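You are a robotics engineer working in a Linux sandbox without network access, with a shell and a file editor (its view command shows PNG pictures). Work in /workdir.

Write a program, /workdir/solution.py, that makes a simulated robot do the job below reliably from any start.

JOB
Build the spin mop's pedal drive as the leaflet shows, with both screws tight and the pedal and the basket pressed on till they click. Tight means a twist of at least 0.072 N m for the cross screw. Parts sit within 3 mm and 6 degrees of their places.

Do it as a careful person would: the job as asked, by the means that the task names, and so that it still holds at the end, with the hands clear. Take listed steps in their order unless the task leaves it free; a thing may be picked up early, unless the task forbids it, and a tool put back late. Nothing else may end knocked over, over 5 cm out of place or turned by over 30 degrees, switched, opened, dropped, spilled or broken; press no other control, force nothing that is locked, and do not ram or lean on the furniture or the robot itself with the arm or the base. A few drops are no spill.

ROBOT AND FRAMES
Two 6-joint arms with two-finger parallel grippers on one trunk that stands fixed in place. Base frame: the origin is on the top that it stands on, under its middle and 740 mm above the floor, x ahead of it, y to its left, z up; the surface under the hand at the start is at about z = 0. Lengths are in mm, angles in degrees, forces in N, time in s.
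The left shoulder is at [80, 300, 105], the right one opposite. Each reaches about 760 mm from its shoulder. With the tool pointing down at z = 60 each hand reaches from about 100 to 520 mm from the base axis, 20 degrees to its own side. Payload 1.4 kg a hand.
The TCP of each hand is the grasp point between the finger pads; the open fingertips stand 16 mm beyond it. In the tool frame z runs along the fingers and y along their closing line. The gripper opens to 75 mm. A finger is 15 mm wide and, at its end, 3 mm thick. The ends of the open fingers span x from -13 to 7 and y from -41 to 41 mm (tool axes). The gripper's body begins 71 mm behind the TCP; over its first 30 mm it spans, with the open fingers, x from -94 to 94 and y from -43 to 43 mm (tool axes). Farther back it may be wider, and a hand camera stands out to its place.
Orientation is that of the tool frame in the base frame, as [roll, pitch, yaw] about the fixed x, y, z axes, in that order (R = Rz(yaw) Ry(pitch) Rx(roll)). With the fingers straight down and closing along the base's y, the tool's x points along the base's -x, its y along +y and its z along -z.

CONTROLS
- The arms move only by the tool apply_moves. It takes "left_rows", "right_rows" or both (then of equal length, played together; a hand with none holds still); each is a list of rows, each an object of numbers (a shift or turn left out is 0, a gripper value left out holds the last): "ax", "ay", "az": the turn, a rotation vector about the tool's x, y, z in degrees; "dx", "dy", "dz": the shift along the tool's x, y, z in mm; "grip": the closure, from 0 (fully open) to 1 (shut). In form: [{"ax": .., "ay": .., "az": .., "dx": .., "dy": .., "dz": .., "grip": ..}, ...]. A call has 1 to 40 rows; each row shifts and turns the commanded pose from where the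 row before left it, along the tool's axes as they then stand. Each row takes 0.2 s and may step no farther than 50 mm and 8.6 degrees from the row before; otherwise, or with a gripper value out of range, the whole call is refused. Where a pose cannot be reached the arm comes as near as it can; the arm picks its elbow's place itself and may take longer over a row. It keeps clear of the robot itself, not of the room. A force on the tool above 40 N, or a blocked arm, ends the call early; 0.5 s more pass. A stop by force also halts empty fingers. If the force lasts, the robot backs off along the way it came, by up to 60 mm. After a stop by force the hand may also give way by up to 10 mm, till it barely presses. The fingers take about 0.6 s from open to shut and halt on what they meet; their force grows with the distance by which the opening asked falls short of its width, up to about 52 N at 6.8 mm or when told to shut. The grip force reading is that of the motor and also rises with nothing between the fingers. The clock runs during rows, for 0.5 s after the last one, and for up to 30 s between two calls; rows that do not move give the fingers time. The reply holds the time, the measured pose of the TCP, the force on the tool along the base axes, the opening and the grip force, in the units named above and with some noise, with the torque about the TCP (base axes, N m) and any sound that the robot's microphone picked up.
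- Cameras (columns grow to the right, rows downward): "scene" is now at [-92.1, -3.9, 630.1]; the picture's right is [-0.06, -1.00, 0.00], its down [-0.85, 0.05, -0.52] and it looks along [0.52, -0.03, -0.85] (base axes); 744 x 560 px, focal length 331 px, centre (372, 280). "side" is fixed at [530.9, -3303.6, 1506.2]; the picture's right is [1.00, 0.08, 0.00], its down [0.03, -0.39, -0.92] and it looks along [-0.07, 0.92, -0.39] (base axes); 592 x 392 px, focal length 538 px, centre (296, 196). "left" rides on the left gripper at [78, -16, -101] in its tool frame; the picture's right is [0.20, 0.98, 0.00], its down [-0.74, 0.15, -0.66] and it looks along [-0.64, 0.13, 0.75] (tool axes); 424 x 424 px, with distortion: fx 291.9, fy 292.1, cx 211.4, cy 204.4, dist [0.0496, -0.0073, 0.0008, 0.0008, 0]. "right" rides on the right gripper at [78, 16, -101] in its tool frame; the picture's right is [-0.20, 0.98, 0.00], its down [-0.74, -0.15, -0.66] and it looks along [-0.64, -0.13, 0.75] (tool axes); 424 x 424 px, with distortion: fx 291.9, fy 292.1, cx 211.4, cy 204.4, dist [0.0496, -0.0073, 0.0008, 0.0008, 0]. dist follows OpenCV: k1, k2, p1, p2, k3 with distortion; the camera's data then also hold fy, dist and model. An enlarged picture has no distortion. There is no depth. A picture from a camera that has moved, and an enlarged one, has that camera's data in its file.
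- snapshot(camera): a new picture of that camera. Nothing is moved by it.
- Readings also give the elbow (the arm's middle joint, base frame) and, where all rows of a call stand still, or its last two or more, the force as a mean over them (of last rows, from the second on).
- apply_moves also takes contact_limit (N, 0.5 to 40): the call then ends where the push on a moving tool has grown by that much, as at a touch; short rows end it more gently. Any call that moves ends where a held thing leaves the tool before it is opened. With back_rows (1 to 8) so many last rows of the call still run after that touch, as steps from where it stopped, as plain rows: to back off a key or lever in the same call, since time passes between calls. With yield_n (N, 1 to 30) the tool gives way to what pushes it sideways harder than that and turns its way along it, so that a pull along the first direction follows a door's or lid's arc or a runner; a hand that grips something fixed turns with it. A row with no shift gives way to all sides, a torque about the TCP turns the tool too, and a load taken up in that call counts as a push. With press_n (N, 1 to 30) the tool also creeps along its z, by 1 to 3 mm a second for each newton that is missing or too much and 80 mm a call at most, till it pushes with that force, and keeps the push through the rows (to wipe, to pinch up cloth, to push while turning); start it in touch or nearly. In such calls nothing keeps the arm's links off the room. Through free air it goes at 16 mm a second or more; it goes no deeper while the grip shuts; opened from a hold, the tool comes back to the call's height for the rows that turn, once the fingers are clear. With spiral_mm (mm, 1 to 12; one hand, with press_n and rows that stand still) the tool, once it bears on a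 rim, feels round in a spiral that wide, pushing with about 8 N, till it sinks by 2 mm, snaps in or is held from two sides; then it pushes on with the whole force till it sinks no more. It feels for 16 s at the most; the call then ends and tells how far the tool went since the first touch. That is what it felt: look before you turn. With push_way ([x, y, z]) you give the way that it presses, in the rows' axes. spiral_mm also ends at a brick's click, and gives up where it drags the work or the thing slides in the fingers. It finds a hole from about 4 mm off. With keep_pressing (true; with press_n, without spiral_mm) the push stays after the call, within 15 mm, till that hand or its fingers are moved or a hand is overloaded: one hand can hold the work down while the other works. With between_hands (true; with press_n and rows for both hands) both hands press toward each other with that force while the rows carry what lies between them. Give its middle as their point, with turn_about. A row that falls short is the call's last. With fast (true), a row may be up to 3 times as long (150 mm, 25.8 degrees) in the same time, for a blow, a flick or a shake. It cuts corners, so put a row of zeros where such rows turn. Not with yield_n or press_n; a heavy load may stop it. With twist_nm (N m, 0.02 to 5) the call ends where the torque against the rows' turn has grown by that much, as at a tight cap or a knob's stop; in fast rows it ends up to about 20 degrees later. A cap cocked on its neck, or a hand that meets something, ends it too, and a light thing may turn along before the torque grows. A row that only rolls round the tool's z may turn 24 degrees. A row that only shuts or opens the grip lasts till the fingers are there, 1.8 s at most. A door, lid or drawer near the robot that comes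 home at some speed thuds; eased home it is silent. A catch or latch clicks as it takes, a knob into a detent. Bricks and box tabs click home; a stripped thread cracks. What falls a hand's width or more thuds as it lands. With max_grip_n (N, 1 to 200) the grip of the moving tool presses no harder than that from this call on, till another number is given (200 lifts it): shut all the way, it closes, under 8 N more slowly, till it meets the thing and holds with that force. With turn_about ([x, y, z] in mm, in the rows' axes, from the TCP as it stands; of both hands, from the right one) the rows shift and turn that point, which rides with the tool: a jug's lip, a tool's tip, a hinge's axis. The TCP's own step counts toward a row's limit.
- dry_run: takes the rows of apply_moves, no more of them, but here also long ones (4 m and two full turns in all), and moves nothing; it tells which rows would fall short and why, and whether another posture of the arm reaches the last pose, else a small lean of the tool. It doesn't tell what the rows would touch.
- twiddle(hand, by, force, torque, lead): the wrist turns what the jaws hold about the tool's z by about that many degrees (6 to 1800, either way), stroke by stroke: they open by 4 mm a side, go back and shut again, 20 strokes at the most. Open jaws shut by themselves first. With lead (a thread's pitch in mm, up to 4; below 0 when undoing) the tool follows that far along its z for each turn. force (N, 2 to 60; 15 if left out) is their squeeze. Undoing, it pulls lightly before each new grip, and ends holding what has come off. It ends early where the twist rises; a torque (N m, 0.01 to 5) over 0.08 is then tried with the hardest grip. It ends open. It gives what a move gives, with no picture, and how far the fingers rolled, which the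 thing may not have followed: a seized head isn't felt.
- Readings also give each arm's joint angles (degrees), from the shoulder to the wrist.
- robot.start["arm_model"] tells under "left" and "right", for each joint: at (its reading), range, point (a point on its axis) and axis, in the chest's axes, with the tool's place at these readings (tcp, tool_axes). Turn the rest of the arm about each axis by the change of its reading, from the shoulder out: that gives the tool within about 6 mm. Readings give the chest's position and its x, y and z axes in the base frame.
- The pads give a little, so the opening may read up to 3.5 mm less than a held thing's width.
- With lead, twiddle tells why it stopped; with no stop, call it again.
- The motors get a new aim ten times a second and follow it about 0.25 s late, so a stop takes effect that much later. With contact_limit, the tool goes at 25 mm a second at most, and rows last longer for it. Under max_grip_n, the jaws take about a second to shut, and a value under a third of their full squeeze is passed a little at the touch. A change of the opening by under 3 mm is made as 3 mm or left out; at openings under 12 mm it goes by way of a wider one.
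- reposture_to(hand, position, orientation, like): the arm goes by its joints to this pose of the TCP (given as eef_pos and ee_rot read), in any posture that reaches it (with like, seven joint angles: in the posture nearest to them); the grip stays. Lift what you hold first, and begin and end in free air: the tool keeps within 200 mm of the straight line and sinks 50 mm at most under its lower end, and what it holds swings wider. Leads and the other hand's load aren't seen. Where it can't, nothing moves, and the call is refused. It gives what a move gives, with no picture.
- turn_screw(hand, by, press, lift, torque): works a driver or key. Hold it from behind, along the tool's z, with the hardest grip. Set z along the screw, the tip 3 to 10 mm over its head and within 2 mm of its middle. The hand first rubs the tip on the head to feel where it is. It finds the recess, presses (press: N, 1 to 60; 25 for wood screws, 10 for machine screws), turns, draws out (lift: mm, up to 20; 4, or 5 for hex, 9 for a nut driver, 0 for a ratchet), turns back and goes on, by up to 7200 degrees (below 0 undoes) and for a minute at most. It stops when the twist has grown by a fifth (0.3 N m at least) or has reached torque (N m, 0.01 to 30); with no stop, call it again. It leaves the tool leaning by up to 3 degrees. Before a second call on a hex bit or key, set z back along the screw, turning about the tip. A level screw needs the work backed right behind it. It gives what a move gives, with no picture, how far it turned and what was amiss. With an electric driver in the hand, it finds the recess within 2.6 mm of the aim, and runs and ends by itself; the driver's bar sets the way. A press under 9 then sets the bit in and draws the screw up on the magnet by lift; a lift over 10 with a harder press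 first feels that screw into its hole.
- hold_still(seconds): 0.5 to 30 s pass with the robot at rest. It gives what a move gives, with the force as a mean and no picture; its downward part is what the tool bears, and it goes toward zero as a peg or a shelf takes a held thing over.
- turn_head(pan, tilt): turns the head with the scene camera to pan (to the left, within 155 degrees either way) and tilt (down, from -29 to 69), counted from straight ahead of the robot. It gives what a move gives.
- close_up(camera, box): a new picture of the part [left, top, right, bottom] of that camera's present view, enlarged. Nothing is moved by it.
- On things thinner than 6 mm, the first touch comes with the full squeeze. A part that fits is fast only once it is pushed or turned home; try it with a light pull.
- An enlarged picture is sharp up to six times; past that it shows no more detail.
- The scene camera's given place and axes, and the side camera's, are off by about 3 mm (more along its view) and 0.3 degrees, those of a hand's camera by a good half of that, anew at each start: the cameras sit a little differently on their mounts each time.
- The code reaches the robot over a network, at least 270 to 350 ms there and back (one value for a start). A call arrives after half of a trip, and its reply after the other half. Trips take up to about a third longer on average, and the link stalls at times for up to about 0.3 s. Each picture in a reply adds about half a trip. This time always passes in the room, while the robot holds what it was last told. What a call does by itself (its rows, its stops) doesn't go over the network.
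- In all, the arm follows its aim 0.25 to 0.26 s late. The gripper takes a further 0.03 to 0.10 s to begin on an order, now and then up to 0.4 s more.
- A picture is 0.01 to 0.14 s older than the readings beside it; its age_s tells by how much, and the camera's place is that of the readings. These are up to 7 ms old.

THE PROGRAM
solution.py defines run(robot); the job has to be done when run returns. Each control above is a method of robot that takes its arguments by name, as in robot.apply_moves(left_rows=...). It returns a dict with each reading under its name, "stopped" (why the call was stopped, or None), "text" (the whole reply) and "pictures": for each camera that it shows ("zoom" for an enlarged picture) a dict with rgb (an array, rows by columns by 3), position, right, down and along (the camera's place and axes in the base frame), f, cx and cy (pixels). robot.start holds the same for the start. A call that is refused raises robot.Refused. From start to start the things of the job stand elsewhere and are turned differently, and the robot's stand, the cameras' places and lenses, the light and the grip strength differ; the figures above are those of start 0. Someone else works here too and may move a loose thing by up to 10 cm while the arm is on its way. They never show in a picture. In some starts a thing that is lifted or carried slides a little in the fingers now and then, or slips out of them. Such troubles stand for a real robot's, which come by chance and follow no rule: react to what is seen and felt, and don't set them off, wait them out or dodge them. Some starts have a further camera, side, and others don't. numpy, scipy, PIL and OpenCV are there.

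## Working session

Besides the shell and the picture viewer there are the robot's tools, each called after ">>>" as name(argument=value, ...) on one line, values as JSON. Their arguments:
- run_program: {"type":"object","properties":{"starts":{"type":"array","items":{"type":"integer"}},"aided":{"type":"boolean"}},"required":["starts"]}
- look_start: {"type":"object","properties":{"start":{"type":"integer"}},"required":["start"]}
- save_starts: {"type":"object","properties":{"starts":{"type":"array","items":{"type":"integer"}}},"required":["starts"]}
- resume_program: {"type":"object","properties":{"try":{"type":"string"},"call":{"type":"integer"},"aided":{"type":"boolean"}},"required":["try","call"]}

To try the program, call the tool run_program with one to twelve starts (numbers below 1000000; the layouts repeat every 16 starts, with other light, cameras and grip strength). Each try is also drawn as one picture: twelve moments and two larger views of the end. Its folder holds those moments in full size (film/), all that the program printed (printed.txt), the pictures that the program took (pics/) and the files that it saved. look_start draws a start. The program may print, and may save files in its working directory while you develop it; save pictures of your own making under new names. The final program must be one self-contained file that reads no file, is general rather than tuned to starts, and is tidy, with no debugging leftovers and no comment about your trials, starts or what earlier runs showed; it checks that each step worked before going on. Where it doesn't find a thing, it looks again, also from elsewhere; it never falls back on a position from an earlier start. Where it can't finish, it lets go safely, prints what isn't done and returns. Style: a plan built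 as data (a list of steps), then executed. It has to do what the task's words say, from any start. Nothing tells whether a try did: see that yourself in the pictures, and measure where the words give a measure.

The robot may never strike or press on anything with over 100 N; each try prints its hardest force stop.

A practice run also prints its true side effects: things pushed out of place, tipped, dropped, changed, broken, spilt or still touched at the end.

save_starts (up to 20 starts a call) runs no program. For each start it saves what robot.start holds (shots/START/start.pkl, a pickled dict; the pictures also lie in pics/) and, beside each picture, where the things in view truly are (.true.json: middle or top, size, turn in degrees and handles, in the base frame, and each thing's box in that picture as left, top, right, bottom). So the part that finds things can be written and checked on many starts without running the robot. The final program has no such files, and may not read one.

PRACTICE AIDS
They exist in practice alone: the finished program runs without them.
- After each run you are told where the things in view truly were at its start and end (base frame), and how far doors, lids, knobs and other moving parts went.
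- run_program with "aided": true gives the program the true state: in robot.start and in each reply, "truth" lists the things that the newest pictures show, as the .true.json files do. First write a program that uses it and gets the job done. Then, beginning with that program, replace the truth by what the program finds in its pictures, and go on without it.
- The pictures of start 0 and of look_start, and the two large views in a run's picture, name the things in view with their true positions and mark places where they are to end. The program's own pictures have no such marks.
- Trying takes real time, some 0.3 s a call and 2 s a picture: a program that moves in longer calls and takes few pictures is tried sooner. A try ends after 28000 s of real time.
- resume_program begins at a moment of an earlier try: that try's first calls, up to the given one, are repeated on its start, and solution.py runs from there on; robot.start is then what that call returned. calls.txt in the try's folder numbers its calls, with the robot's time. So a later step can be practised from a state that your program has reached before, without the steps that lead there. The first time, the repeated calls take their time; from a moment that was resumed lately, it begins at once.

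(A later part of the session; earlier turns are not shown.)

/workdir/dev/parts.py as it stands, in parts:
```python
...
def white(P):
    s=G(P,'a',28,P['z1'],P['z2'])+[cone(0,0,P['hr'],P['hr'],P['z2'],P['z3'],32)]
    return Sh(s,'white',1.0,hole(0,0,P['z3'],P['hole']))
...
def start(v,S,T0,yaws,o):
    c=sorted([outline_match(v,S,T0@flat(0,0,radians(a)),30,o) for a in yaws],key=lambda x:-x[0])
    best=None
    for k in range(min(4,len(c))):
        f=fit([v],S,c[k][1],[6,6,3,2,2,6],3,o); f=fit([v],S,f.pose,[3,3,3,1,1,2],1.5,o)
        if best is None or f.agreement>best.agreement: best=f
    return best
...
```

View /workdir/pics/a.png

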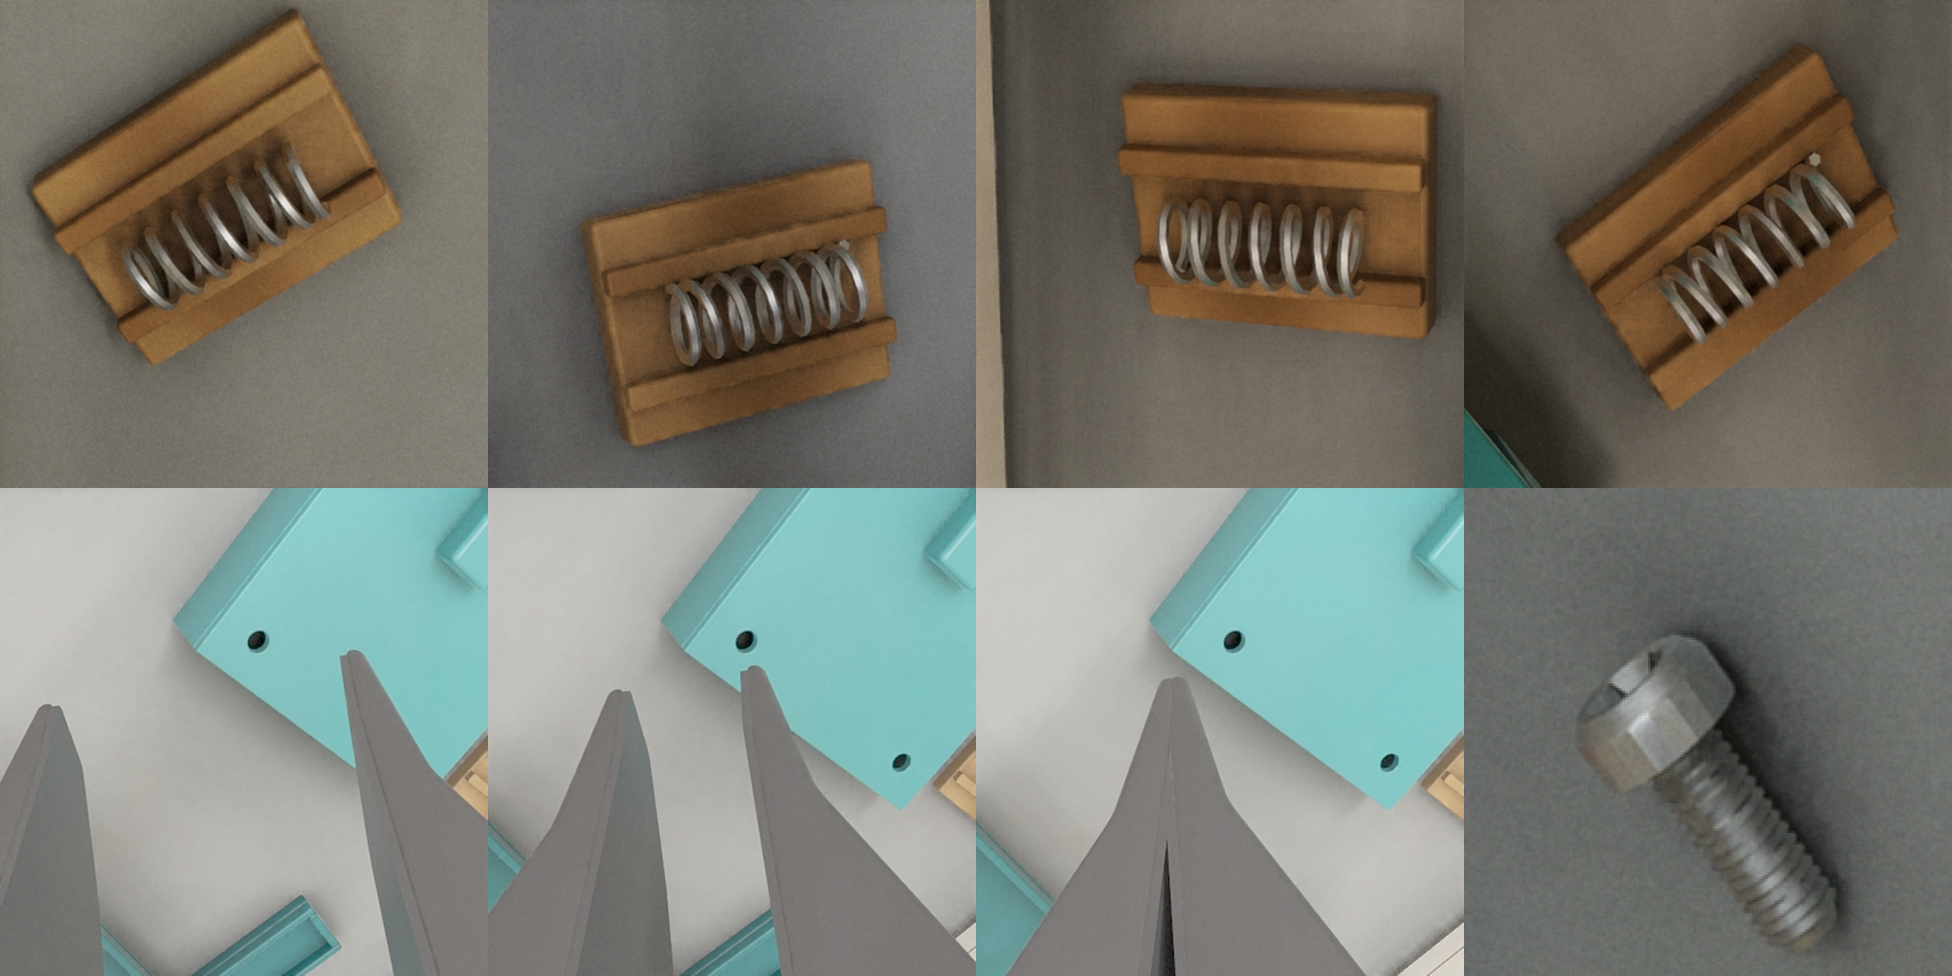

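```bash
cd /workdir; mkdir -p old; cp -r src dev old/; cat > src/a_base.py <<'E'
"""Builds the spin mop's pedal drive with two arms, a head camera and two hand cameras.

Things are found by fitting their edges in the pictures. The same fits calibrate the arms as the work goes on.
Lengths are in mm and angles in radians, unless a name or a comment says otherwise.
"""
from dataclasses import dataclass, field
from functools import cached_property
from itertools import count, product

import cv2
import numpy as np
from numpy import cos, degrees, pi, radians, sin
from numpy.linalg import norm
from scipy.ndimage import gaussian_filter1d
from scipy.spatial.transform import Rotation


class Trouble(Exception):
    """Something did not work out; the text says what."""


# ---------------------------------------------------------------- poses

X, Y, UP = np.eye(3)


def turn(axis, angle):
    """Rotation matrices about x, y or z (0, 1, 2), for one angle or an array of them."""
    R = np.zeros(np.shape(angle) + (3, 3))
    i, j = (axis + 1) % 3, (axis + 2) % 3
    R[..., axis, axis] = 1
    R[..., i, i] = R[..., j, j] = cos(angle)
    R[..., j, i], R[..., i, j] = sin(angle), -sin(angle)
    return R


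def pose(rot=np.eye(3), at=(0, 0, 0)):
    T = np.zeros(np.broadcast_shapes(np.shape(rot)[:-2], np.shape(at)[:-1]) + (4, 4))
    T[..., :3, :3], T[..., :3, 3], T[..., 3, 3] = rot, at, 1
    return T


def shift(x=0.0, y=0.0, z=0.0):
    return pose(at=np.stack(np.broadcast_arrays(x, y, z), -1))


def spin(angle, axis=2):
    return pose(turn(axis, angle))


def flat(x, y, yaw):
    return shift(x, y) @ spin(yaw)


def raised(T, height):
    return shift(z=height) @ T


def inv(T):
    back = T[..., :3, :3].swapaxes(-1, -2)
    return pose(back, -(back @ T[..., :3, 3:])[..., 0])


def carry(T, points):
    points = np.asarray(points, float)
    return points @ T[..., :3, :3].swapaxes(-1, -2) + (T[..., None, :3, 3] if points.ndim > 1 else T[..., :3, 3])


def unit(v):
    return v / (norm(v, axis=-1, keepdims=True) + 1e-12)


def wrap(angle, period=2 * pi):
    return (angle + period / 2) % period - period / 2


def yaw_of(T):
    return np.arctan2(T[..., 1, 0] - T[..., 0, 1], T[..., 0, 0] + T[..., 1, 1])


def lean_of(T):
    return np.arccos(np.clip(T[..., 2, 2], -1, 1))


def levelled(T):
    return flat(T[0, 3], T[1, 3], yaw_of(T))


def from_twist(x):
    """The pose for a shift x[:3] and a rotation vector x[3:]."""
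    return pose(cv2.Rodrigues(np.array(x[3:6], float))[0], x[:3])


def to_twist(T):
    return np.concatenate([T[..., :3, 3], Rotation.from_matrix(T[..., :3, :3]).as_rotvec()], -1)


def blend(A, B, share):
    return A @ from_twist(to_twist(inv(A) @ B) * share)


def adjoint(T):
    """Turns a twist in the frame T into the same twist in the frame that T is given in."""
    R = T[:3, :3]
    return np.block([[R, np.cross(T[:3, 3], R.T).T], [np.zeros((3, 3)), R]])


def doubt(shifts, turns):
    """Standard deviations of a twist, from mm and degrees."""
    return np.r_[np.broadcast_to(shifts, 3), radians(np.broadcast_to(turns, 3))]


E
cat > src/b_kin.py <<'E'
# ---------------------------------------------------------------- the arms' kinematics
# Joints: base yaw, shoulder, elbow, wrist pitch, wrist swing, roll. All zero: upper arm up, forearm level, tool down.

SIDES = {"left": 1, "right": -1}
DOWN = np.diag([-1.0, 1.0, -1.0])
UPPER_ARM, FOREARM, WRIST_DROP = 264.0, np.array([245.0, 0.0, 60.0]), 74.0
WRIST_TO_TCP = np.array([-44.0, 0.0, -166.3])
LINKS = np.array([[0, 0, 105], [20, 0, 0], [0, 0, UPPER_ARM], FOREARM, [0, 0, -WRIST_DROP], [0, 0, 0]])
AXES = (2, 1, 1, 1, 0, 2)
LOWEST, HIGHEST = radians([-148, -88, -88, -178, -88, -118]), radians([148, 118, 85, -2, 88, 118])


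def foot_of(hand):
    return shift(60, 300 * SIDES[hand])


def chain(foot, q):
    """The frames of the six joints and of the tool, for one posture or an array of them."""
    frames = [foot]
    for j in range(6):
        frames.append(frames[-1] @ pose(turn(AXES[j], q[..., j]), LINKS[j]))
    return frames[1:] + [frames[-1] @ pose(DOWN, WRIST_TO_TCP)]


def solve_joints(foot, tool):
    """The elbow-up posture for tool poses; not a number where they are too far away."""
    local = inv(foot) @ tool
    R = local[..., :3, :3] @ DOWN
    wrist = local[..., :3, 3] - R @ WRIST_TO_TCP - LINKS[0]
    yaw = np.arctan2(wrist[..., 1], wrist[..., 0])
    M = turn(2, -yaw) @ R
    pitch = np.arctan2(M[..., 0, 2], M[..., 2, 2])
    out = np.hypot(wrist[..., 0], wrist[..., 1]) - LINKS[1, 0] + WRIST_DROP * sin(pitch)
    up = wrist[..., 2] + WRIST_DROP * cos(pitch)
    span = np.hypot(out, up)
    with np.errstate(invalid="ignore"):
        shoulder = np.arctan2(out, up) - np.arccos((UPPER_ARM ** 2 + span ** 2 - FOREARM @ FOREARM) / (2 * UPPER_ARM * span))
    elbow = wrap(np.arctan2(out - UPPER_ARM * sin(shoulder), up - UPPER_ARM * cos(shoulder))
                 - np.arctan2(FOREARM[0], FOREARM[2]) - shoulder)
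    return np.stack([yaw, shoulder, elbow, pitch - shoulder - elbow, -np.arcsin(M[..., 1, 2].clip(-1, 1)),
                     np.arctan2(M[..., 1, 0], M[..., 1, 1])], -1)


def leeway(q):
    """How far postures stay from the joints' ends and from a stretched elbow; below zero where they cannot be had."""
    margins = np.concatenate([q - LOWEST, HIGHEST - q, q[..., 2:3] + radians(66)], -1)
    return np.nan_to_num(margins.min(-1), nan=-1.0)


def read_pose(reply, hand):
    return pose(Rotation.from_euler("xyz", reply[hand + "_ee_rot"], degrees=True).as_matrix(), reply[hand + "_eef_pos"])


def picture_pose(picture):
    u, _, v = np.linalg.svd(np.array([picture["right"], picture["down"], picture["along"]], float).T)
    return pose(u @ v, picture["position"])


E
cat > src/c_shape.py <<'E'
# ---------------------------------------------------------------- shapes and their edges

SHARP, SMOOTH, OPENING, WIRE = range(4)


class Solid:
    """A convex prism or frustum between two counter-clockwise outlines."""

    def __init__(self, low, high, z0, z1, sides=SHARP, edged=True, frame=np.eye(4)):
        n = len(low)
        a, b = carry(frame, np.c_[low, np.full(n, z0)]), carry(frame, np.c_[high, np.full(n, z1)])
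        nxt, up = (np.arange(n) + 1) % n, frame[:3, 2]
        faces = unit(np.cross(a[nxt] - a + b[nxt] - b, b - a))
        self.corners = np.r_[a, b]
        self.normals = np.r_[faces, [up, -up]]
        self.offsets = (self.normals @ self.corners.T).max(1)
        self.centre = self.corners.mean(0)
        self.radius = norm(self.corners - self.centre, axis=1).max()
        self.edges = []
        for i in range(n if edged else 0):
            self.edges += [(a[i], a[nxt[i]], faces[i], -up, SHARP), (b[i], b[nxt[i]], faces[i], up, SHARP),
                           (a[i], b[i], faces[i - 1], faces[i], sides)]

    def contains(self, points):
        return (points @ self.normals.T < self.offsets).all(1)

    def hides(self, points, ways):
        """Whether the ray from each point along its way meets the solid."""
        gap, rate = self.offsets - points @ self.normals.T, ways @ self.normals.T
        t = gap / np.where(np.abs(rate) < 1e-9, 1e-9, rate)
        return np.where(rate <= -1e-9, t, 0).max(1) < np.where(rate > -1e-9, t, np.inf).min(1) - 0.02


def rect(x0, x1, y0, y1):
    return np.array([[x0, y0], [x1, y0], [x1, y1], [x0, y1]], float)


def square(half):
    return rect(-half, half, -half, half)


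def bevelled(half_x, half_y, bevel):
    x, y = half_x - bevel, half_y - bevel
    half = np.array([[x, -half_y], [half_x, -y], [half_x, y], [x, half_y]])
    return np.r_[half, -half]


def ring(x, y, r, n=24):
    a = np.arange(n) * 2 * pi / n
    return np.c_[x + r * cos(a), y + r * sin(a)]


def box(x0, x1, y0, y1, z0, z1, **options):
    return Solid(rect(x0, x1, y0, y1), rect(x0, x1, y0, y1), z0, z1, **options)


def cone(x, y, r0, r1, z0, z1, n=24, **options):
    return Solid(ring(x, y, r0, n), ring(x, y, r1, n), z0, z1, SMOOTH, **options)


def tooth(root, tip, widths=(2.1, 1.8, 0.7)):
    """The outline of a tooth along +x, from its half widths at the root, the middle and the tip."""
    xs = [root - 0.6, (root + tip) / 2, tip]
    return np.array([[x, -w] for x, w in zip(xs, widths)] + [[x, w] for x, w in zip(xs[::-1], widths[::-1])])


def gear(teeth, z0, z1, phase=0.0):
    """A spur gear of module 2.5 with a tooth at the angle 'phase'."""
    root, tip = 1.25 * teeth - 2.85, 1.25 * teeth + 2.35
    outline = tooth(root, tip)
    return [cone(0, 0, root, root, z0, z1, 48)] + [
        Solid(outline, outline, z0, z1, frame=spin(phase + 2 * pi * k / teeth)) for k in range(teeth)]


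def hole(x, y, z, r, n=24):
    """The edges of a round opening in a top face."""
    p = np.c_[ring(x, y, r, n), np.full(n, z)]
    return [(p[i - 1], p[i], unit([x, y, z] - (p[i - 1] + p[i]) / 2), UP, OPENING) for i in range(n)]


def wire(path, radius):
    """The two outlines of a round wire along a path."""
    return [(a, b, side * radius * UP, UP, WIRE) for a, b in zip(path, path[1:]) for side in (1, -1)]


class Shape:
    """A thing as a union of convex solids, with points spread along its edges; 'grain' is their spacing."""

    def __init__(self, solids, colour, grain, lines=()):
        self.solids, self.colour, self.grain, self.lines = solids, colour, grain, list(lines)
        self.corners = np.concatenate([s.corners for s in solids] + [line[:2] for line in lines])
        self.centre = (self.corners.min(0) + self.corners.max(0)) / 2
        self.radius = norm(self.corners - self.centre, axis=1).max()
        self.centres, self.radii = np.reshape([s.centre for s in solids], (-1, 3)), np.array([s.radius for s in solids])

    def spread(self, edges):
        rows = []
        for a, b, n1, n2, kind in edges:
            n = max(1, round(norm(b - a) / self.grain))
            rows.append(np.c_[a + np.outer((np.arange(n) + 0.5) / n, b - a), np.tile(np.r_[unit(b - a), n1, n2, kind], (n, 1))])
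        return np.concatenate(rows + [np.zeros((0, 13))])

    @cached_property
    def marks(self):
        """Of each edge point: its place, its tangent, the normals of its two faces and its kind."""
        rows = self.spread([edge for solid in self.solids for edge in solid.edges])
        n1, n2 = rows[:, 6:9], rows[:, 9:12]
        buried = np.zeros(len(rows), bool)
        for way, solid in product((n1 - 0.5 * n2, n2 - 0.5 * n1, n1 + n2), self.solids):
            buried |= solid.contains(rows[:, :3] + 0.05 * way)
        rows = np.r_[rows[~buried], self.spread(self.lines)]
        return rows[:, :3], rows[:, 3:6], rows[:, 6:9], rows[:, 9:12], rows[:, 12]

    def hides(self, points, ways):
        hidden = np.zeros(len(points), bool)
        along = ways @ self.centres.T - (points * ways).sum(1)[:, None]
        apart = (points ** 2).sum(1)[:, None] - 2 * points @ self.centres.T + (self.centres ** 2).sum(1)
        near = (apart - along ** 2 < self.radii ** 2) & (along > -self.radii)
        for k in np.flatnonzero(near.any(0)):
            rays = np.flatnonzero(near[:, k] & ~hidden)
            hidden[rays] = self.solids[k].hides(points[rays], ways[rays])
        return hidden


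E
cat > src/e_see.py <<'E'
# ---------------------------------------------------------------- pictures

def tint(colour, rgb):
    """How much white-balanced pixels (the table is 1, 1, 1) look like the colour, from 0 to 1."""
    r, g, b = rgb[..., 0], rgb[..., 1], rgb[..., 2]
    level = (r + g + b) / 3 + 0.05
    pale = np.clip((0.5 - (rgb.max(-1) - rgb.min(-1)) / level) / 0.2, 0, 1)
    if colour == "teal":
        value = (np.minimum(g, b + 0.1 * level) - r - 1.5 * np.maximum(0, b - g - 0.12 * level)) / level / 0.55
    elif colour == "yellow":
        value = (np.minimum(r, g / 0.8) - b) / level / 0.9 * np.clip((g / (r + 0.01) - 0.66) / 0.08, 0, 1)
    elif colour == "wood":
        value = (r - b) / level / 0.55 * np.clip((g / (r + 0.01) - 0.48) / 0.08, 0, 1)
    elif colour == "red":
        value = (r - 1.35 * np.maximum(g, b)) / level / 0.7
    elif colour == "blue":
        value = (b - np.maximum(r, 1.15 * g)) / level / 0.45
    elif colour == "black":
        value = (0.85 - level) / 0.4 * pale
    else:
        value = (level - 0.85) / 0.6 * pale
    return np.clip(value, 0, 1)


def sample(image, pixels):
    """Bilinear values of the image at a grid of pixels."""
    grid = pixels.astype(np.float32)
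    return cv2.remap(image, grid[..., 0], grid[..., 1], cv2.INTER_LINEAR, borderMode=cv2.BORDER_REPLICATE)


def blurred(image, sigma):
    return cv2.GaussianBlur(image, (0, 0), sigma)


def slopes(image):
    return [cv2.Sobel(image, cv2.CV_32F, 1 - k, k, scale=1 / 8) for k in (0, 1)]


class View:
    """An undistorted picture with its lens; 'pose' is the best guess of where the camera stood."""

    def __init__(self, picture, where, white=None, covers=()):
        self.raw = picture["rgb"]
        self.f, self.centre = float(picture["f"]), np.array([picture["cx"], picture["cy"]]) - 0.5
        self.size = np.array(self.raw.shape[1::-1])
        self.pose, self.covers = where, covers
        self.white = self.table_colour() if white is None else white
        self.rgb = self.raw.astype(np.float32) / self.white.astype(np.float32)
        self.tints, self.levels = {}, {}

    def table_colour(self):
        """The commonest grey that is not dark."""
        pixels = cv2.blur(self.raw, (5, 5))[::4, ::4].reshape(-1, 3).astype(float)
        grey = pixels[(np.ptp(pixels, axis=1) < 0.22 * pixels.mean(1)) & (pixels.mean(1) > 75)]
        return np.median(grey, axis=0) if len(grey) > 50 else np.full(3, 135.0)

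    @cached_property
    def grain(self):
        """The slope that mere noise gives."""
        return float(np.median(norm(np.dstack(slopes(blurred(self.rgb, 0.9)))[::3, ::3], axis=2)))

    @cached_property
    def free(self):
        """The pixels that none of the covering outlines (the robot's own body) takes."""
        mask = np.ones(self.raw.shape[:2], np.uint8)
        for points in self.covers:
            ahead = points[points[:, 2] > 10]
            if len(ahead) > 2:
                cv2.fillConvexPoly(mask, cv2.convexHull(self.pixel(ahead).clip(-2e4, 2e4).round().astype(np.int32)), 0)
        return mask

    def tinted(self, colour):
        if colour not in self.tints:
            self.tints[colour] = tint(colour, blurred(self.rgb, 0.7))
        return self.tints[colour]

    def features(self, colour, scale):
        """At a reduced scale: the edges' direction (as a doubled angle) and the slope of the tint."""
        if (colour, scale) not in self.levels:
            small = cv2.resize(self.rgb, None, fx=scale, fy=scale, interpolation=cv2.INTER_AREA)
            gx, gy = slopes(blurred(small, 0.6))
            strength = (gx * gx + gy * gy).sum(2)
            layers = [layer.sum(2) / (strength + 0.04 ** 2) for layer in (gx * gx - gy * gy, 2 * gx * gy)]
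            layers += [-3 * g for g in slopes(tint(colour, small))] if colour else [0 * strength] * 2
            free = cv2.resize(self.free, small.shape[1::-1], interpolation=cv2.INTER_NEAREST)
            self.levels[colour, scale] = blurred(np.dstack(layers) * free[..., None], 0.7)
        return self.levels[colour, scale]

    def pixel(self, local):
        return self.centre + self.f * local[..., :2] / np.maximum(local[..., 2:], 1.0)

    def project(self, points):
        return self.pixel(carry(inv(self.pose), points))

    def rays(self, pixels):
        offsets = (np.asarray(pixels, float) - self.centre) / self.f
        return np.concatenate([offsets, np.ones_like(offsets[..., :1])], -1) @ self.pose[:3, :3].T

    def on_level(self, pixels, z):
        ways = self.rays(pixels)
        return self.pose[:3, 3] + ways * ((z - self.pose[2, 3]) / np.minimum(ways[..., 2:], -1e-3))

    def shows(self, pixels, margin=3):
        column, row = np.moveaxis(pixels.round().clip(0, self.size - 1).astype(int), -1, 0)
        return ((pixels > margin) & (pixels < self.size - 1 - margin)).all(-1) & (self.free[row, column] > 0)


class Edges:
    """The edge points of a shape at the pose T that a view shows, given other things that may hide them."""

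    def __init__(self, view, shape, T, others=(), most=500):
        self.view, self.shape = view, shape
        points, tangents, n1, n2, kind = shape.marks
        eye = carry(inv(T), view.pose[:3, 3])
        ways = unit(eye - points)
        f1, f2 = (n1 * ways).sum(1), (n2 * ways).sum(1)
        contour = np.where(kind == WIRE, True, (f1 * f2 < 0) & (kind != OPENING))
        use = contour | np.where(kind == OPENING, f2 > 0.2, (f1 > 0) & (f2 > 0) & (kind == SHARP))
        use &= np.abs((tangents * ways).sum(1)) < 0.97
        pick = np.flatnonzero(use)
        pick = pick[np.linspace(0, len(pick) - 1, min(len(pick), 3 * most)).astype(int)]
        points, tangents, n1, n2, kind, ways, contour = (x[pick] for x in (points, tangents, n1, n2, kind, ways, contour))
        outward = unit(np.cross(tangents, ways))
        outward *= np.sign(np.where(kind == WIRE, n1[:, 2], (outward * (n1 + n2)).sum(1)) + 1e-9)[:, None]
        points = points + outward * np.abs(n1[:, 2:]) * (kind == WIRE)[:, None]
        lifted = points + 0.12 * outward * contour[:, None] + 0.3 * ways
        shown = ~shape.hides(lifted, ways)
        whole = shown.sum()
        shown &= view.shows(view.project(carry(T, points)))
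        for other, place in others:
            into = inv(place) @ T
            shown[shown] = ~other.hides(carry(into, lifted[shown]), ways[shown] @ into[:3, :3].T)
        self.share = shown.sum() / max(whole, 1)
        keep = np.flatnonzero(shown)
        keep = keep[np.linspace(0, len(keep) - 1, min(len(keep), most)).astype(int)]
        self.index = pick[keep]
        self.points, self.tangents, self.outward = points[keep], tangents[keep], outward[keep]
        gap = 0.2 + 2.5 * norm(eye - shape.centre) / view.f
        self.outline = contour[keep] & ~shape.hides(self.points + gap * self.outward + 60 * ways[keep], -ways[keep])

    def drawn(self, local):
        """Pixels and outward normals of the points, with the shape at this pose in the camera's frame."""
        at = self.view.pixel(carry(local, self.points))
        along = self.view.pixel(carry(local, self.points + 0.1 * self.tangents)) - at
        normal = unit(along[:, ::-1] * [1, -1])
        out = self.view.pixel(carry(local, self.points + 0.1 * self.outward)) - at
        return at, normal * np.sign((normal * out).sum(1) + 1e-12)[:, None]

    def search(self, local, reach):
        """Looks along each point's normal for the picture's edge: its pixel, the normal and a weight."""
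        at, normal = self.drawn(local)
        steps = np.arange(-np.ceil(reach) - 4, np.ceil(reach) + 4.1, 0.5)
        line = at[:, None] + normal[:, None] * steps[:, None]
        side = (normal[:, ::-1] * [1, -1])[:, None]
        colours = sum(sample(self.view.rgb, line + k * side) for k in (-1, 0, 1)) / 3
        slope = norm(gaussian_filter1d(colours, 1.6, axis=1, order=1), axis=2) * 2
        score = slope / (slope + 0.12)
        if self.shape.colour:
            own = sample(self.view.tinted(self.shape.colour), line)
            inner, outer = np.roll(own, 5, 1), np.roll(own, -5, 1)
            change = np.clip(inner - outer, 0, 1)
            score *= np.where(self.outline[:, None], 0.15 + 0.85 * change, 0.1 + 0.4 * np.maximum(inner, outer))
        peak = (slope >= np.roll(slope, 1, 1)) & (slope > np.roll(slope, -1, 1)) & (np.abs(steps) <= reach)
        best = np.argmax(score * peak * np.exp(-0.5 * (steps / (0.7 * reach)) ** 2), axis=1).clip(1, len(steps) - 2)
        rows = np.arange(len(at))
        left, mid, right = slope[rows, best - 1], slope[rows, best], slope[rows, best + 1]
        offset = steps[best] + 0.25 * np.clip((right - left) / np.maximum(2 * mid - left - right, 1e-6), -2, 2)
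        found = at + normal * offset[:, None]
        clear = peak[rows, best] & (mid > max(0.012, 2.2 * min(self.view.grain, 0.015))) & self.view.shows(found, 2)
        return found, normal, score[rows, best] * clear

    def terms(self, local, found, normal, weight, spread):
        """Normal equations for a twist of the shape in its own frame, and the points' misses in pixels."""
        p = carry(local, self.points)
        miss = ((found - self.view.pixel(p)) * normal).sum(1)
        pull = np.c_[normal, -(normal * p[:, :2]).sum(1) / p[:, 2]] * (self.view.f / p[:, 2:]) @ local[:3, :3]
        J = np.c_[pull, np.cross(self.points, pull)]
        w = weight * np.clip(1 - (miss / spread) ** 2, 0, 1) ** 2
        return (J.T * w) @ J, J.T @ (w * miss), miss


@dataclass
class Fit:
    """A shape fitted to a picture: its pose, the share of its outline and of all its edges that the picture
    bears out, the share of them that is in sight, and the information on the pose."""
    view: View
    pose: np.ndarray
    outline: float = 0.0
    edges: float = 0.0
    share: float = 0.0
    information: np.ndarray = field(default_factory=lambda: np.zeros((6, 6)))

    def __post_init__(self):
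        self.local = inv(self.view.pose) @ self.pose
        self.merit = (self.outline + self.edges) / 2


def fit(view, shape, start, spread, reach, others=()):
    """Refines a pose on the edges. 'spread' is the start's doubt along and about the base's axes;
    'reach' is how far, in mm, the edges are sought at first."""
    into = adjoint(pose(start[:3, :3], -start[:3, :3] @ shape.centre))
    stiffness = into.T @ np.diag(1 / spread ** 2) @ into
    T = start
    for stage, share in enumerate((1, 0.7, 0.45, 0.25, 0.12, 0, 0)):
        if stage in (0, 2, 5):
            edges = Edges(view, shape, T, others)
            if len(edges.points) < 12:
                return Fit(view, start)
        local = inv(view.pose) @ T
        pixels = max(2.5, min(45, share * reach * view.f / max(carry(local, shape.centre)[2], 50)))
        found, normal, weight = edges.search(local, pixels)
        trust = min(1, 150 / len(weight)) / (0.15 * pixels) ** 2
        for narrow in (1.6, 1.0, 0.7):
            H, push, miss = edges.terms(inv(view.pose) @ T, found, normal, weight * trust, narrow * pixels)
            T = T @ from_twist(np.linalg.solve(H + stiffness, push - stiffness @ to_twist(inv(start) @ T)))
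    borne = (np.abs(miss) < 1.3) & (weight > 0.03)
    outline = (borne & (weight > 0.05))[edges.outline].mean() if edges.outline.sum() > 12 else borne.mean()
    return Fit(view, T, outline, borne.mean(), edges.share, H)


def sweep(view, shape, T, reach, others=(), level=True):
    """Slides the shape's edges over the picture by up to 'reach' mm. Gives the best score and the pose there,
    at the same height or, if not 'level', at the same distance."""
    edges = Edges(view, shape, T, others, 250)
    if len(edges.points) < 12:
        return 0.0, T
    local = inv(view.pose) @ T
    middle = carry(local, shape.centre)
    scale = 2 ** (np.round(2 * np.log2(min(1, max(middle[2], 50) / (view.f * shape.grain * 0.8)))) / 2)
    at, normal = edges.drawn(local)
    at = ((at + 0.5) * scale - 0.5).round().astype(int)
    low, span = at.min(0), int(reach * view.f / max(middle[2], 50) * scale) + 1
    template = np.zeros((*(at.max(0) - low + 1)[::-1], 4), np.float32)
    nx, ny = normal.T
    np.add.at(template, tuple((at - low).T[::-1]), np.c_[nx * nx - ny * ny, 2 * nx * ny, normal * edges.outline[:, None]])
    window = cv2.warpAffine(view.features(shape.colour, scale), np.float32([[1, 0, span - low[0]], [0, 1, span - low[1]]]),
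                            (template.shape[1] + 2 * span, template.shape[0] + 2 * span), flags=cv2.INTER_NEAREST)
    _, score, _, best = cv2.minMaxLoc(cv2.matchTemplate(window, template, cv2.TM_CCORR) / len(at))
    pixel, centre = view.pixel(middle) + (np.array(best) - span) / scale, carry(T, shape.centre)
    there = view.on_level(pixel, centre[2]) if level else view.pose[:3, 3] + view.rays(pixel) * middle[2]
    return score, pose(at=there - centre) @ T


def locate(view, shape, starts, reach, spread, others=(), level=True, tries=3):
    """The best fit of a shape from several start poses, each of which may be off by 'reach' mm."""
    swept = sorted((sweep(view, shape, T, reach, others, level) for T in starts), key=lambda s: -s[0])
    if reach > 15:
        near = starts[0][:3, 3] * 0 + carry(swept[0][1], shape.centre)
        swept = [sweep(view, shape, pose(at=near - carry(T, shape.centre)) @ T, 0.3 * shape.radius + 3, others, level) for T in starts]
        swept.sort(key=lambda s: -s[0])
    fits = [fit(view, shape, T, spread, 1.5 * shape.grain + 0.03 * shape.radius, others) for _, T in swept[:tries]]
    return max(fits, key=lambda f: f.merit)


E
cat > dev/e4.py <<'E'
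import pickle
def run(robot):
    out=dict(start=robot.start,sets=[]); truth=[]; last=dict(robot.start)
    def tiles():
        T=[]
        for j in range(3):
            for i in range(3):
                r=robot.close_up(camera='scene',box=[i*248,j*560/3,(i+1)*248,(j+1)*560/3]); T.append(r['pictures']['zoom']); truth.extend(r.get('truth',[]))
        r=robot.close_up(camera='scene',box=[0,0,744,560])
        out['sets'].append(dict(read={k:v for k,v in last.items() if k not in('pictures','text')},tiles=T,full=r['pictures']['zoom']))
    tiles()
    q={h:solve_joints(foot_of(h),read_pose(last,h)) for h in SIDES}
    def go(goal):
        rows={}
        for h in SIDES:
            P=chain(foot_of(h),q[h]+(goal[h]-q[h])*np.linspace(0,1,19)[:,None])[-1]; x=to_twist(inv(P[:-1])@P[1:])
            rows[h+'_rows']=[dict(zip(['dx','dy','dz','ax','ay','az'],map(float,np.r_[t[:3],degrees(t[3:])]))) for t in x]; q[h]=goal[h]
        last.update(robot.apply_moves(**rows)); print(last['stopped'],last['left_eef_pos'])
    go({h:np.r_[q[h][0],radians([-35,25,-25,0,0])] for h in SIDES})
    tiles()
    out['truth']=truth
    pickle.dump(out,open('log.pkl','wb'))
E
cat src/a_base.py src/b_kin.py dev/e4.py > solution.py; python3 - <<'E'
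exec(open('/workdir/solution.py').read())
np.set_printoptions(precision=0,suppress=True)
for s in np.linspace(0,1,6):
    q=radians([0,25,-17,-8,0,0])*(1-s)+s*radians([0,-35,25,-25,0,0]); F=chain(foot_of('left'),q); print([f[:3,3] for f in F[2:]],degrees(solve_joints(foot_of('left'),F[-1])))
E
```

```text
[array([192., 300., 344.]), array([443., 300., 370.]), array([443., 300., 296.]), array([443., 300., 296.]), array([399., 300., 129.])] [  0.  25. -17.  -8.  -0.   0.]
[array([139., 300., 362.]), array([388., 300., 403.]), array([397., 300., 330.]), array([397., 300., 330.]), array([374., 300., 159.])] [  0.  13.  -9. -11.  -0.   0.]
[array([ 85., 300., 369.]), array([330., 300., 426.]), array([348., 300., 354.]), array([348., 300., 354.]), array([346., 300., 182.])] [  0.   1.  -0. -15.  -0.   0.]
[array([ 30., 300., 364.]), array([271., 300., 436.]), array([298., 300., 367.]), array([298., 300., 367.]), array([316., 300., 196.])] [  0. -11.   8. -18.  -0.   0.]
[array([-23., 300., 348.]), array([214., 300., 435.]), array([248., 300., 370.]), array([248., 300., 370.]), array([288., 300., 202.])] [  0. -23.  17. -22.  -0.   0.]
[array([-71., 300., 321.]), array([159., 300., 423.]), array([202., 300., 362.]), array([202., 300., 362.]), array([261., 300., 201.])] [  0. -35.  25. -25.  -0.   0.]
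```

>>> run_program(starts=[16,17,18,19,20,21,22,23], aided=true)

```text
start 16: the program ran to its end; ended at 14 s after 21 calls; force stops 0; side effects: none; picture: runs/009_start16/film.png
truly, at the start (base frame, mm): gear housing middle [406.0, -62.0, 18.0], turned -104.0 degrees; toothed bar middle [83.0, 128.0, 10.0], turned 140.0 degrees; return spring middle [401.0, 127.0, 12.0], turned 106.0 degrees; yellow gear middle [336.0, -227.0, 15.0], turned -73.0 degrees; red spindle middle [394.0, -335.0, 32.0], turned -108.0 degrees; white gear middle [275.0, 192.0, 15.0], turned 54.0 degrees; gear cover middle [410.0, 322.0, 19.0], turned 103.0 degrees; spin basket middle [543.0, -256.0, 31.0], turned 88.0 degrees; pedal middle [361.0, -454.0, 8.0], turned -17.0 degrees; screw block middle [249.0, -336.0, 6.0], turned -90.0 degrees; spring rest middle [401.0, 126.0, 5.0], turned -74.0 degrees; leaflet middle [615.0, 150.0, 133.0], turned -90.0 degrees; cross screwdriver middle [200.0, -60.0, 15.0], turned -121.0 degrees
truly, at the end (base frame, mm): gear housing middle [406.0, -62.0, 18.0], turned -104.0 degrees; toothed bar middle [83.0, 128.0, 10.0], turned 140.0 degrees; return spring middle [401.0, 127.0, 12.0], turned 106.0 degrees; yellow gear middle [336.0, -227.0, 15.0], turned -73.0 degrees; red spindle middle [394.0, -335.0, 32.0], turned -108.0 degrees; white gear middle [275.0, 192.0, 15.0], turned 54.0 degrees; gear cover middle [410.0, 322.0, 19.0], turned 103.0 degrees; spin basket middle [543.0, -256.0, 31.0], turned 88.0 degrees; pedal middle [361.0, -454.0, 8.0], turned -17.0 degrees; screw block middle [249.0, -336.0, 6.0], turned -90.0 degrees; spring rest middle [401.0, 126.0, 5.0], turned -74.0 degrees; cross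 screwdriver middle [200.0, -60.0, 15.0], turned -121.0 degrees; leaflet middle [615.0, 150.0, 133.0], turned -90.0 degrees
None [260.8, 298.2, 202.3]

start 17: the program ran to its end; ended at 14 s after 21 calls; force stops 0; side effects: none; picture: runs/009_start17/film.png
truly, at the start (base frame, mm): gear housing middle [405.0, 246.0, 18.0], turned 23.0 degrees; toothed bar middle [209.0, 392.0, 10.0], turned -122.0 degrees; yellow gear middle [326.0, 60.0, 15.0], turned -85.0 degrees; red spindle middle [78.0, 0.0, 32.0], turned -174.0 degrees; white gear middle [282.0, 551.0, 15.0], turned 70.0 degrees; gear cover middle [442.0, 598.0, 19.0], turned -73.0 degrees; spin basket middle [460.0, -117.0, 31.0], turned 135.0 degrees; pedal middle [534.0, 52.0, 8.0], turned -124.0 degrees; spring rest middle [383.0, 434.0, 5.0], turned -116.0 degrees; screw block middle [251.0, -33.0, 6.0], turned -92.0 degrees; cross screwdriver middle [193.0, 216.0, 15.0], turned -97.0 degrees; finned base middle [271.0, -709.0, 103.0], turned -92.0 degrees
truly, at the end (base frame, mm): gear housing middle [405.0, 246.0, 18.0], turned 23.0 degrees; toothed bar middle [209.0, 392.0, 10.0], turned -122.0 degrees; yellow gear middle [326.0, 60.0, 15.0], turned -85.0 degrees; red spindle middle [78.0, 0.0, 32.0], turned -174.0 degrees; white gear middle [282.0, 551.0, 15.0], turned 70.0 degrees; gear cover middle [442.0, 598.0, 19.0], turned -73.0 degrees; spin basket middle [460.0, -117.0, 31.0], turned 135.0 degrees; pedal middle [534.0, 52.0, 8.0], turned -124.0 degrees; spring rest middle [383.0, 434.0, 5.0], turned -116.0 degrees; cross screwdriver middle [193.0, 216.0, 15.0], turned -97.0 degrees; screw block middle [251.0, -33.0, 6.0], turned -92.0 degrees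; cross screwdriver middle [88.0, -644.0, 15.0], turned -92.0 degrees; finned base middle [271.0, -709.0, 103.0], turned -92.0 degrees
None [153.0, 477.0, 202.1]

start 18: the program ran to its end; ended at 16 s after 21 calls; force stops 0; side effects: none; picture: runs/009_start18/film.png
truly, at the start (base frame, mm): gear housing middle [366.0, -124.0, 18.0], turned -88.0 degrees; toothed bar middle [345.0, 61.0, 10.0], turned -102.0 degrees; return spring middle [448.0, 30.0, 12.0], turned 79.0 degrees; yellow gear middle [177.0, -309.0, 15.0], turned -57.0 degrees; red spindle middle [533.0, -158.0, 32.0], turned 176.0 degrees; white gear middle [123.0, 130.0, 15.0], turned 178.0 degrees; gear cover middle [376.0, 200.0, 19.0], turned 176.0 degrees; cross screw middle [492.0, -178.0, 3.0], turned -1.0 degrees; spin basket middle [407.0, -394.0, 31.0], turned 94.0 degrees; pedal middle [547.0, -275.0, 8.0], turned -150.0 degrees; screw block middle [253.0, -353.0, 6.0], turned -91.0 degrees; leaflet middle [608.0, 121.0, 133.0], turned -89.0 degrees; spring rest middle [448.0, 29.0, 5.0], turned -101.0 degrees; cross screwdriver middle [226.0, -82.0, 15.0], turned -97.0 degrees
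truly, at the end (base frame, mm): gear housing middle [366.0, -124.0, 18.0], turned -88.0 degrees; toothed bar middle [345.0, 61.0, 10.0], turned -102.0 degrees; return spring middle [448.0, 30.0, 12.0], turned 79.0 degrees; yellow gear middle [177.0, -309.0, 15.0], turned -57.0 degrees; red spindle middle [533.0, -158.0, 32.0], turned 176.0 degrees; white gear middle [123.0, 130.0, 15.0], turned 178.0 degrees; gear cover middle [376.0, 200.0, 19.0], turned 176.0 degrees; cross screw middle [492.0, -178.0, 3.0], turned -1.0 degrees; spin basket middle [407.0, -394.0, 31.0], turned 94.0 degrees; pedal middle [547.0, -275.0, 8.0], turned -150.0 degrees; screw block middle [253.0, -353.0, 6.0], turned -91.0 degrees; cross screwdriver middle [226.0, -82.0, 15.0], turned -97.0 degrees; spring rest middle [448.0, 29.0, 5.0], turned -101.0 degrees; leaflet middle [608.0, 121.0, 133.0], turned -89.0 degrees
None [261.4, 298.6, 201.7]

start 19: the program ran to its end; ended at 16 s after 21 calls; force stops 0; side effects: none; picture: runs/009_start19/film.png
truly, at the start (base frame, mm): gear housing middle [374.0, -93.0, 18.0], turned -94.0 degrees; toothed bar middle [350.0, 52.0, 10.0], turned 95.0 degrees; yellow gear middle [500.0, -215.0, 15.0], turned 138.0 degrees; red spindle middle [507.0, -321.0, 32.0], turned -177.0 degrees; white gear middle [200.0, 168.0, 15.0], turned 46.0 degrees; gear cover middle [424.0, 239.0, 19.0], turned 61.0 degrees; cross screw middle [441.0, -287.0, 3.0], turned 13.0 degrees; spin basket middle [441.0, -433.0, 31.0], turned 105.0 degrees; pedal middle [157.0, -206.0, 8.0], turned -99.0 degrees; screw block middle [242.0, -360.0, 6.0], turned -94.0 degrees; cross screwdriver middle [235.0, -185.0, 15.0], turned -91.0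 degrees; spring rest middle [454.0, 72.0, 5.0], turned -89.0 degrees; leaflet middle [641.0, 99.0, 133.0], turned -94.0 degrees
truly, at the end (base frame, mm): gear housing middle [374.0, -93.0, 18.0], turned -94.0 degrees; toothed bar middle [350.0, 52.0, 10.0], turned 95.0 degrees; yellow gear middle [500.0, -215.0, 15.0], turned 138.0 degrees; red spindle middle [507.0, -321.0, 32.0], turned -177.0 degrees; white gear middle [200.0, 168.0, 15.0], turned 46.0 degrees; gear cover middle [424.0, 239.0, 19.0], turned 61.0 degrees; cross screw middle [441.0, -287.0, 3.0], turned 13.0 degrees; spin basket middle [441.0, -433.0, 31.0], turned 105.0 degrees; pedal middle [157.0, -206.0, 8.0], turned -99.0 degrees; screw block middle [242.0, -360.0, 6.0], turned -94.0 degrees; cross screwdriver middle [235.0, -185.0, 15.0], turned -91.0 degrees; spring rest middle [454.0, 72.0, 5.0], turned -89.0 degrees; leaflet middle [641.0, 99.0, 133.0], turned -94.0 degrees
None [260.3, 297.6, 201.2]

start 20: the program ran to its end; ended at 15 s after 21 calls; force stops 0; side effects: none; picture: runs/009_start20/film.png
truly, at the start (base frame, mm): gear housing middle [462.0, -36.0, 18.0], turned 173.0 degrees; toothed bar middle [372.0, 206.0, 10.0], turned -66.0 degrees; yellow gear middle [181.0, -13.0, 15.0], turned 18.0 degrees; red spindle middle [290.0, -49.0, 32.0], turned 45.0 degrees; white gear middle [533.0, 252.0, 15.0], turned -88.0 degrees; gear cover middle [719.0, -23.0, 19.0], turned -133.0 degrees; spin basket middle [164.0, -140.0, 31.0], turned 0.0 degrees; pedal middle [333.0, -190.0, 8.0], turned -133.0 degrees; cross screwdriver middle [487.0, 118.0, 15.0], turned -165.0 degrees; screw block middle [167.0, 62.0, 6.0], turned -178.0 degrees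; spring rest middle [594.0, -113.0, 5.0], turned -178.0 degrees; leaflet middle [668.0, -250.0, 133.0], turned -178.0 degrees
truly, at the end (base frame, mm): gear housing middle [462.0, -36.0, 18.0], turned 173.0 degrees; toothed bar middle [372.0, 206.0, 10.0], turned -66.0 degrees; return spring middle [595.0, -113.0, 12.0], turned 2.0 degrees; yellow gear middle [181.0, -13.0, 15.0], turned 18.0 degrees; red spindle middle [290.0, -49.0, 32.0], turned 45.0 degrees; white gear middle [533.0, 252.0, 15.0], turned -88.0 degrees; gear cover middle [719.0, -23.0, 19.0], turned -133.0 degrees; spin basket middle [164.0, -140.0, 31.0], turned 0.0 degrees; pedal middle [333.0, -190.0, 8.0], turned -133.0 degrees; screw block middle [167.0, 62.0, 6.0], turned -178.0 degrees; cross screwdriver middle [487.0, 118.0, 15.0], turned -165.0 degrees; spring rest middle [594.0, -113.0, 5.0], turned -178.0 degrees; leaflet middle [668.0, -250.0, 133.0], turned -178.0 degrees
None [261.7, 297.9, 201.6]

start 21: the program ran to its end; ended at 14 s after 21 calls; force stops 0; side effects: none; picture: runs/009_start21/film.png
truly, at the start (base frame, mm): gear housing middle [368.0, -69.0, 18.0], turned -92.0 degrees; toothed bar middle [165.0, 105.0, 10.0], turned -20.0 degrees; return spring middle [398.0, 95.0, 12.0], turned 73.0 degrees; yellow gear middle [152.0, -128.0, 15.0], turned -73.0 degrees; red spindle middle [443.0, -341.0, 32.0], turned -27.0 degrees; white gear middle [290.0, 126.0, 15.0], turned 27.0 degrees; gear cover middle [244.0, 297.0, 19.0], turned 30.0 degrees; cross screw middle [556.0, -143.0, 3.0], turned 24.0 degrees; spin basket middle [274.0, -474.0, 31.0], turned -160.0 degrees; pedal middle [642.0, -212.0, 8.0], turned 172.0 degrees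; screw block middle [273.0, -338.0, 6.0], turned -89.0 degrees; spring rest middle [398.0, 93.0, 5.0], turned -107.0 degrees; leaflet middle [610.0, 168.0, 133.0], turned -89.0 degrees; cross screwdriver middle [227.0, -86.0, 15.0], turned -92.0 degrees
truly, at the end (base frame, mm): gear housing middle [368.0, -69.0, 18.0], turned -92.0 degrees; toothed bar middle [165.0, 105.0, 10.0], turned -20.0 degrees; return spring middle [398.0, 95.0, 12.0], turned 73.0 degrees; yellow gear middle [152.0, -128.0, 15.0], turned -73.0 degrees; red spindle middle [443.0, -341.0, 32.0], turned -27.0 degrees; white gear middle [290.0, 126.0, 15.0], turned 27.0 degrees; gear cover middle [244.0, 297.0, 19.0], turned 30.0 degrees; cross screw middle [556.0, -143.0, 3.0], turned 24.0 degrees; spin basket middle [274.0, -474.0, 31.0], turned -160.0 degrees; pedal middle [642.0, -212.0, 8.0], turned 172.0 degrees; screw block middle [273.0, -338.0, 6.0], turned -89.0 degrees; cross screwdriver middle [227.0, -86.0, 15.0], turned -92.0 degrees; spring rest middle [398.0, 93.0, 5.0], turned -107.0 degrees; leaflet middle [610.0, 168.0, 133.0], turned -89.0 degrees
None [259.7, 298.5, 201.2]

start 22: the program ran to its end; ended at 13 s after 21 calls; force stops 0; side effects: none; picture: runs/009_start22/film.png
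truly, at the start (base frame, mm): gear housing middle [352.0, -212.0, 18.0], turned -111.0 degrees; toothed bar middle [316.0, -6.0, 10.0], turned 42.0 degrees; return spring middle [421.0, -4.0, 12.0], turned 79.0 degrees; yellow gear middle [70.0, -436.0, 15.0], turned 136.0 degrees; red spindle middle [584.0, -381.0, 32.0], turned -43.0 degrees; white gear middle [160.0, 74.0, 15.0], turned 80.0 degrees; gear cover middle [370.0, 179.0, 19.0], turned 86.0 degrees; spin basket middle [341.0, -558.0, 31.0], turned -66.0 degrees; pedal middle [599.0, -289.0, 8.0], turned 104.0 degrees; screw block middle [220.0, -473.0, 6.0], turned -90.0 degrees; cross screwdriver middle [176.0, -185.0, 15.0], turned -74.0 degrees; spring rest middle [421.0, -5.0, 5.0], turned -101.0 degrees; leaflet middle [589.0, 11.0, 133.0], turned -90.0 degrees
truly, at the end (base frame, mm): gear housing middle [352.0, -212.0, 18.0], turned -111.0 degrees; toothed bar middle [316.0, -6.0, 10.0], turned 42.0 degrees; return spring middle [421.0, -4.0, 12.0], turned 79.0 degrees; yellow gear middle [70.0, -436.0, 15.0], turned 136.0 degrees; red spindle middle [584.0, -381.0, 32.0], turned -43.0 degrees; white gear middle [160.0, 74.0, 15.0], turned 80.0 degrees; gear cover middle [370.0, 179.0, 19.0], turned 86.0 degrees; spin basket middle [341.0, -558.0, 31.0], turned -66.0 degrees; pedal middle [599.0, -289.0, 8.0], turned 104.0 degrees; cross screwdriver middle [176.0, -185.0, 15.0], turned -74.0 degrees; screw block middle [220.0, -473.0, 6.0], turned -90.0 degrees; spring rest middle [421.0, -5.0, 5.0], turned -101.0 degrees; leaflet middle [589.0, 11.0, 133.0], turned -90.0 degrees
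None [259.4, 297.8, 201.4]

start 23: the program ran to its end; ended at 14 s after 21 calls; force stops 0; side effects: none; picture: runs/009_start23/film.png
truly, at the start (base frame, mm): gear housing middle [406.0, -89.0, 18.0], turned 114.0 degrees; toothed bar middle [137.0, 98.0, 10.0], turned -109.0 degrees; return spring middle [458.0, 86.0, 12.0], turned 121.0 degrees; yellow gear middle [142.0, 6.0, 15.0], turned 127.0 degrees; red spindle middle [202.0, -227.0, 32.0], turned -136.0 degrees; white gear middle [335.0, 225.0, 15.0], turned 175.0 degrees; gear cover middle [280.0, 353.0, 19.0], turned 19.0 degrees; cross screw middle [361.0, -447.0, 3.0], turned -90.0 degrees; spin basket middle [369.0, -341.0, 31.0], turned -95.0 degrees; pedal middle [589.0, -246.0, 8.0], turned 121.0 degrees; screw block middle [258.0, -324.0, 6.0], turned -90.0 degrees; spring rest middle [459.0, 85.0, 5.0], turned -59.0 degrees; leaflet middle [625.0, 162.0, 133.0], turned -90.0 degrees; cross screwdriver middle [238.0, -59.0, 15.0], turned -90.0 degrees
truly, at the end (base frame, mm): gear housing middle [406.0, -89.0, 18.0], turned 114.0 degrees; toothed bar middle [137.0, 98.0, 10.0], turned -109.0 degrees; return spring middle [458.0, 86.0, 12.0], turned 121.0 degrees; yellow gear middle [142.0, 6.0, 15.0], turned 127.0 degrees; red spindle middle [202.0, -227.0, 32.0], turned -136.0 degrees; white gear middle [335.0, 225.0, 15.0], turned 175.0 degrees; gear cover middle [280.0, 353.0, 19.0], turned 19.0 degrees; cross screw middle [361.0, -447.0, 3.0], turned -90.0 degrees; spin basket middle [369.0, -341.0, 31.0], turned -95.0 degrees; pedal middle [589.0, -246.0, 8.0], turned 121.0 degrees; screw block middle [258.0, -324.0, 6.0], turned -90.0 degrees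; cross screwdriver middle [238.0, -59.0, 15.0], turned -90.0 degrees; spring rest middle [459.0, 85.0, 5.0], turned -59.0 degrees; leaflet middle [625.0, 162.0, 133.0], turned -90.0 degrees
None [260.3, 298.0, 201.8]
```

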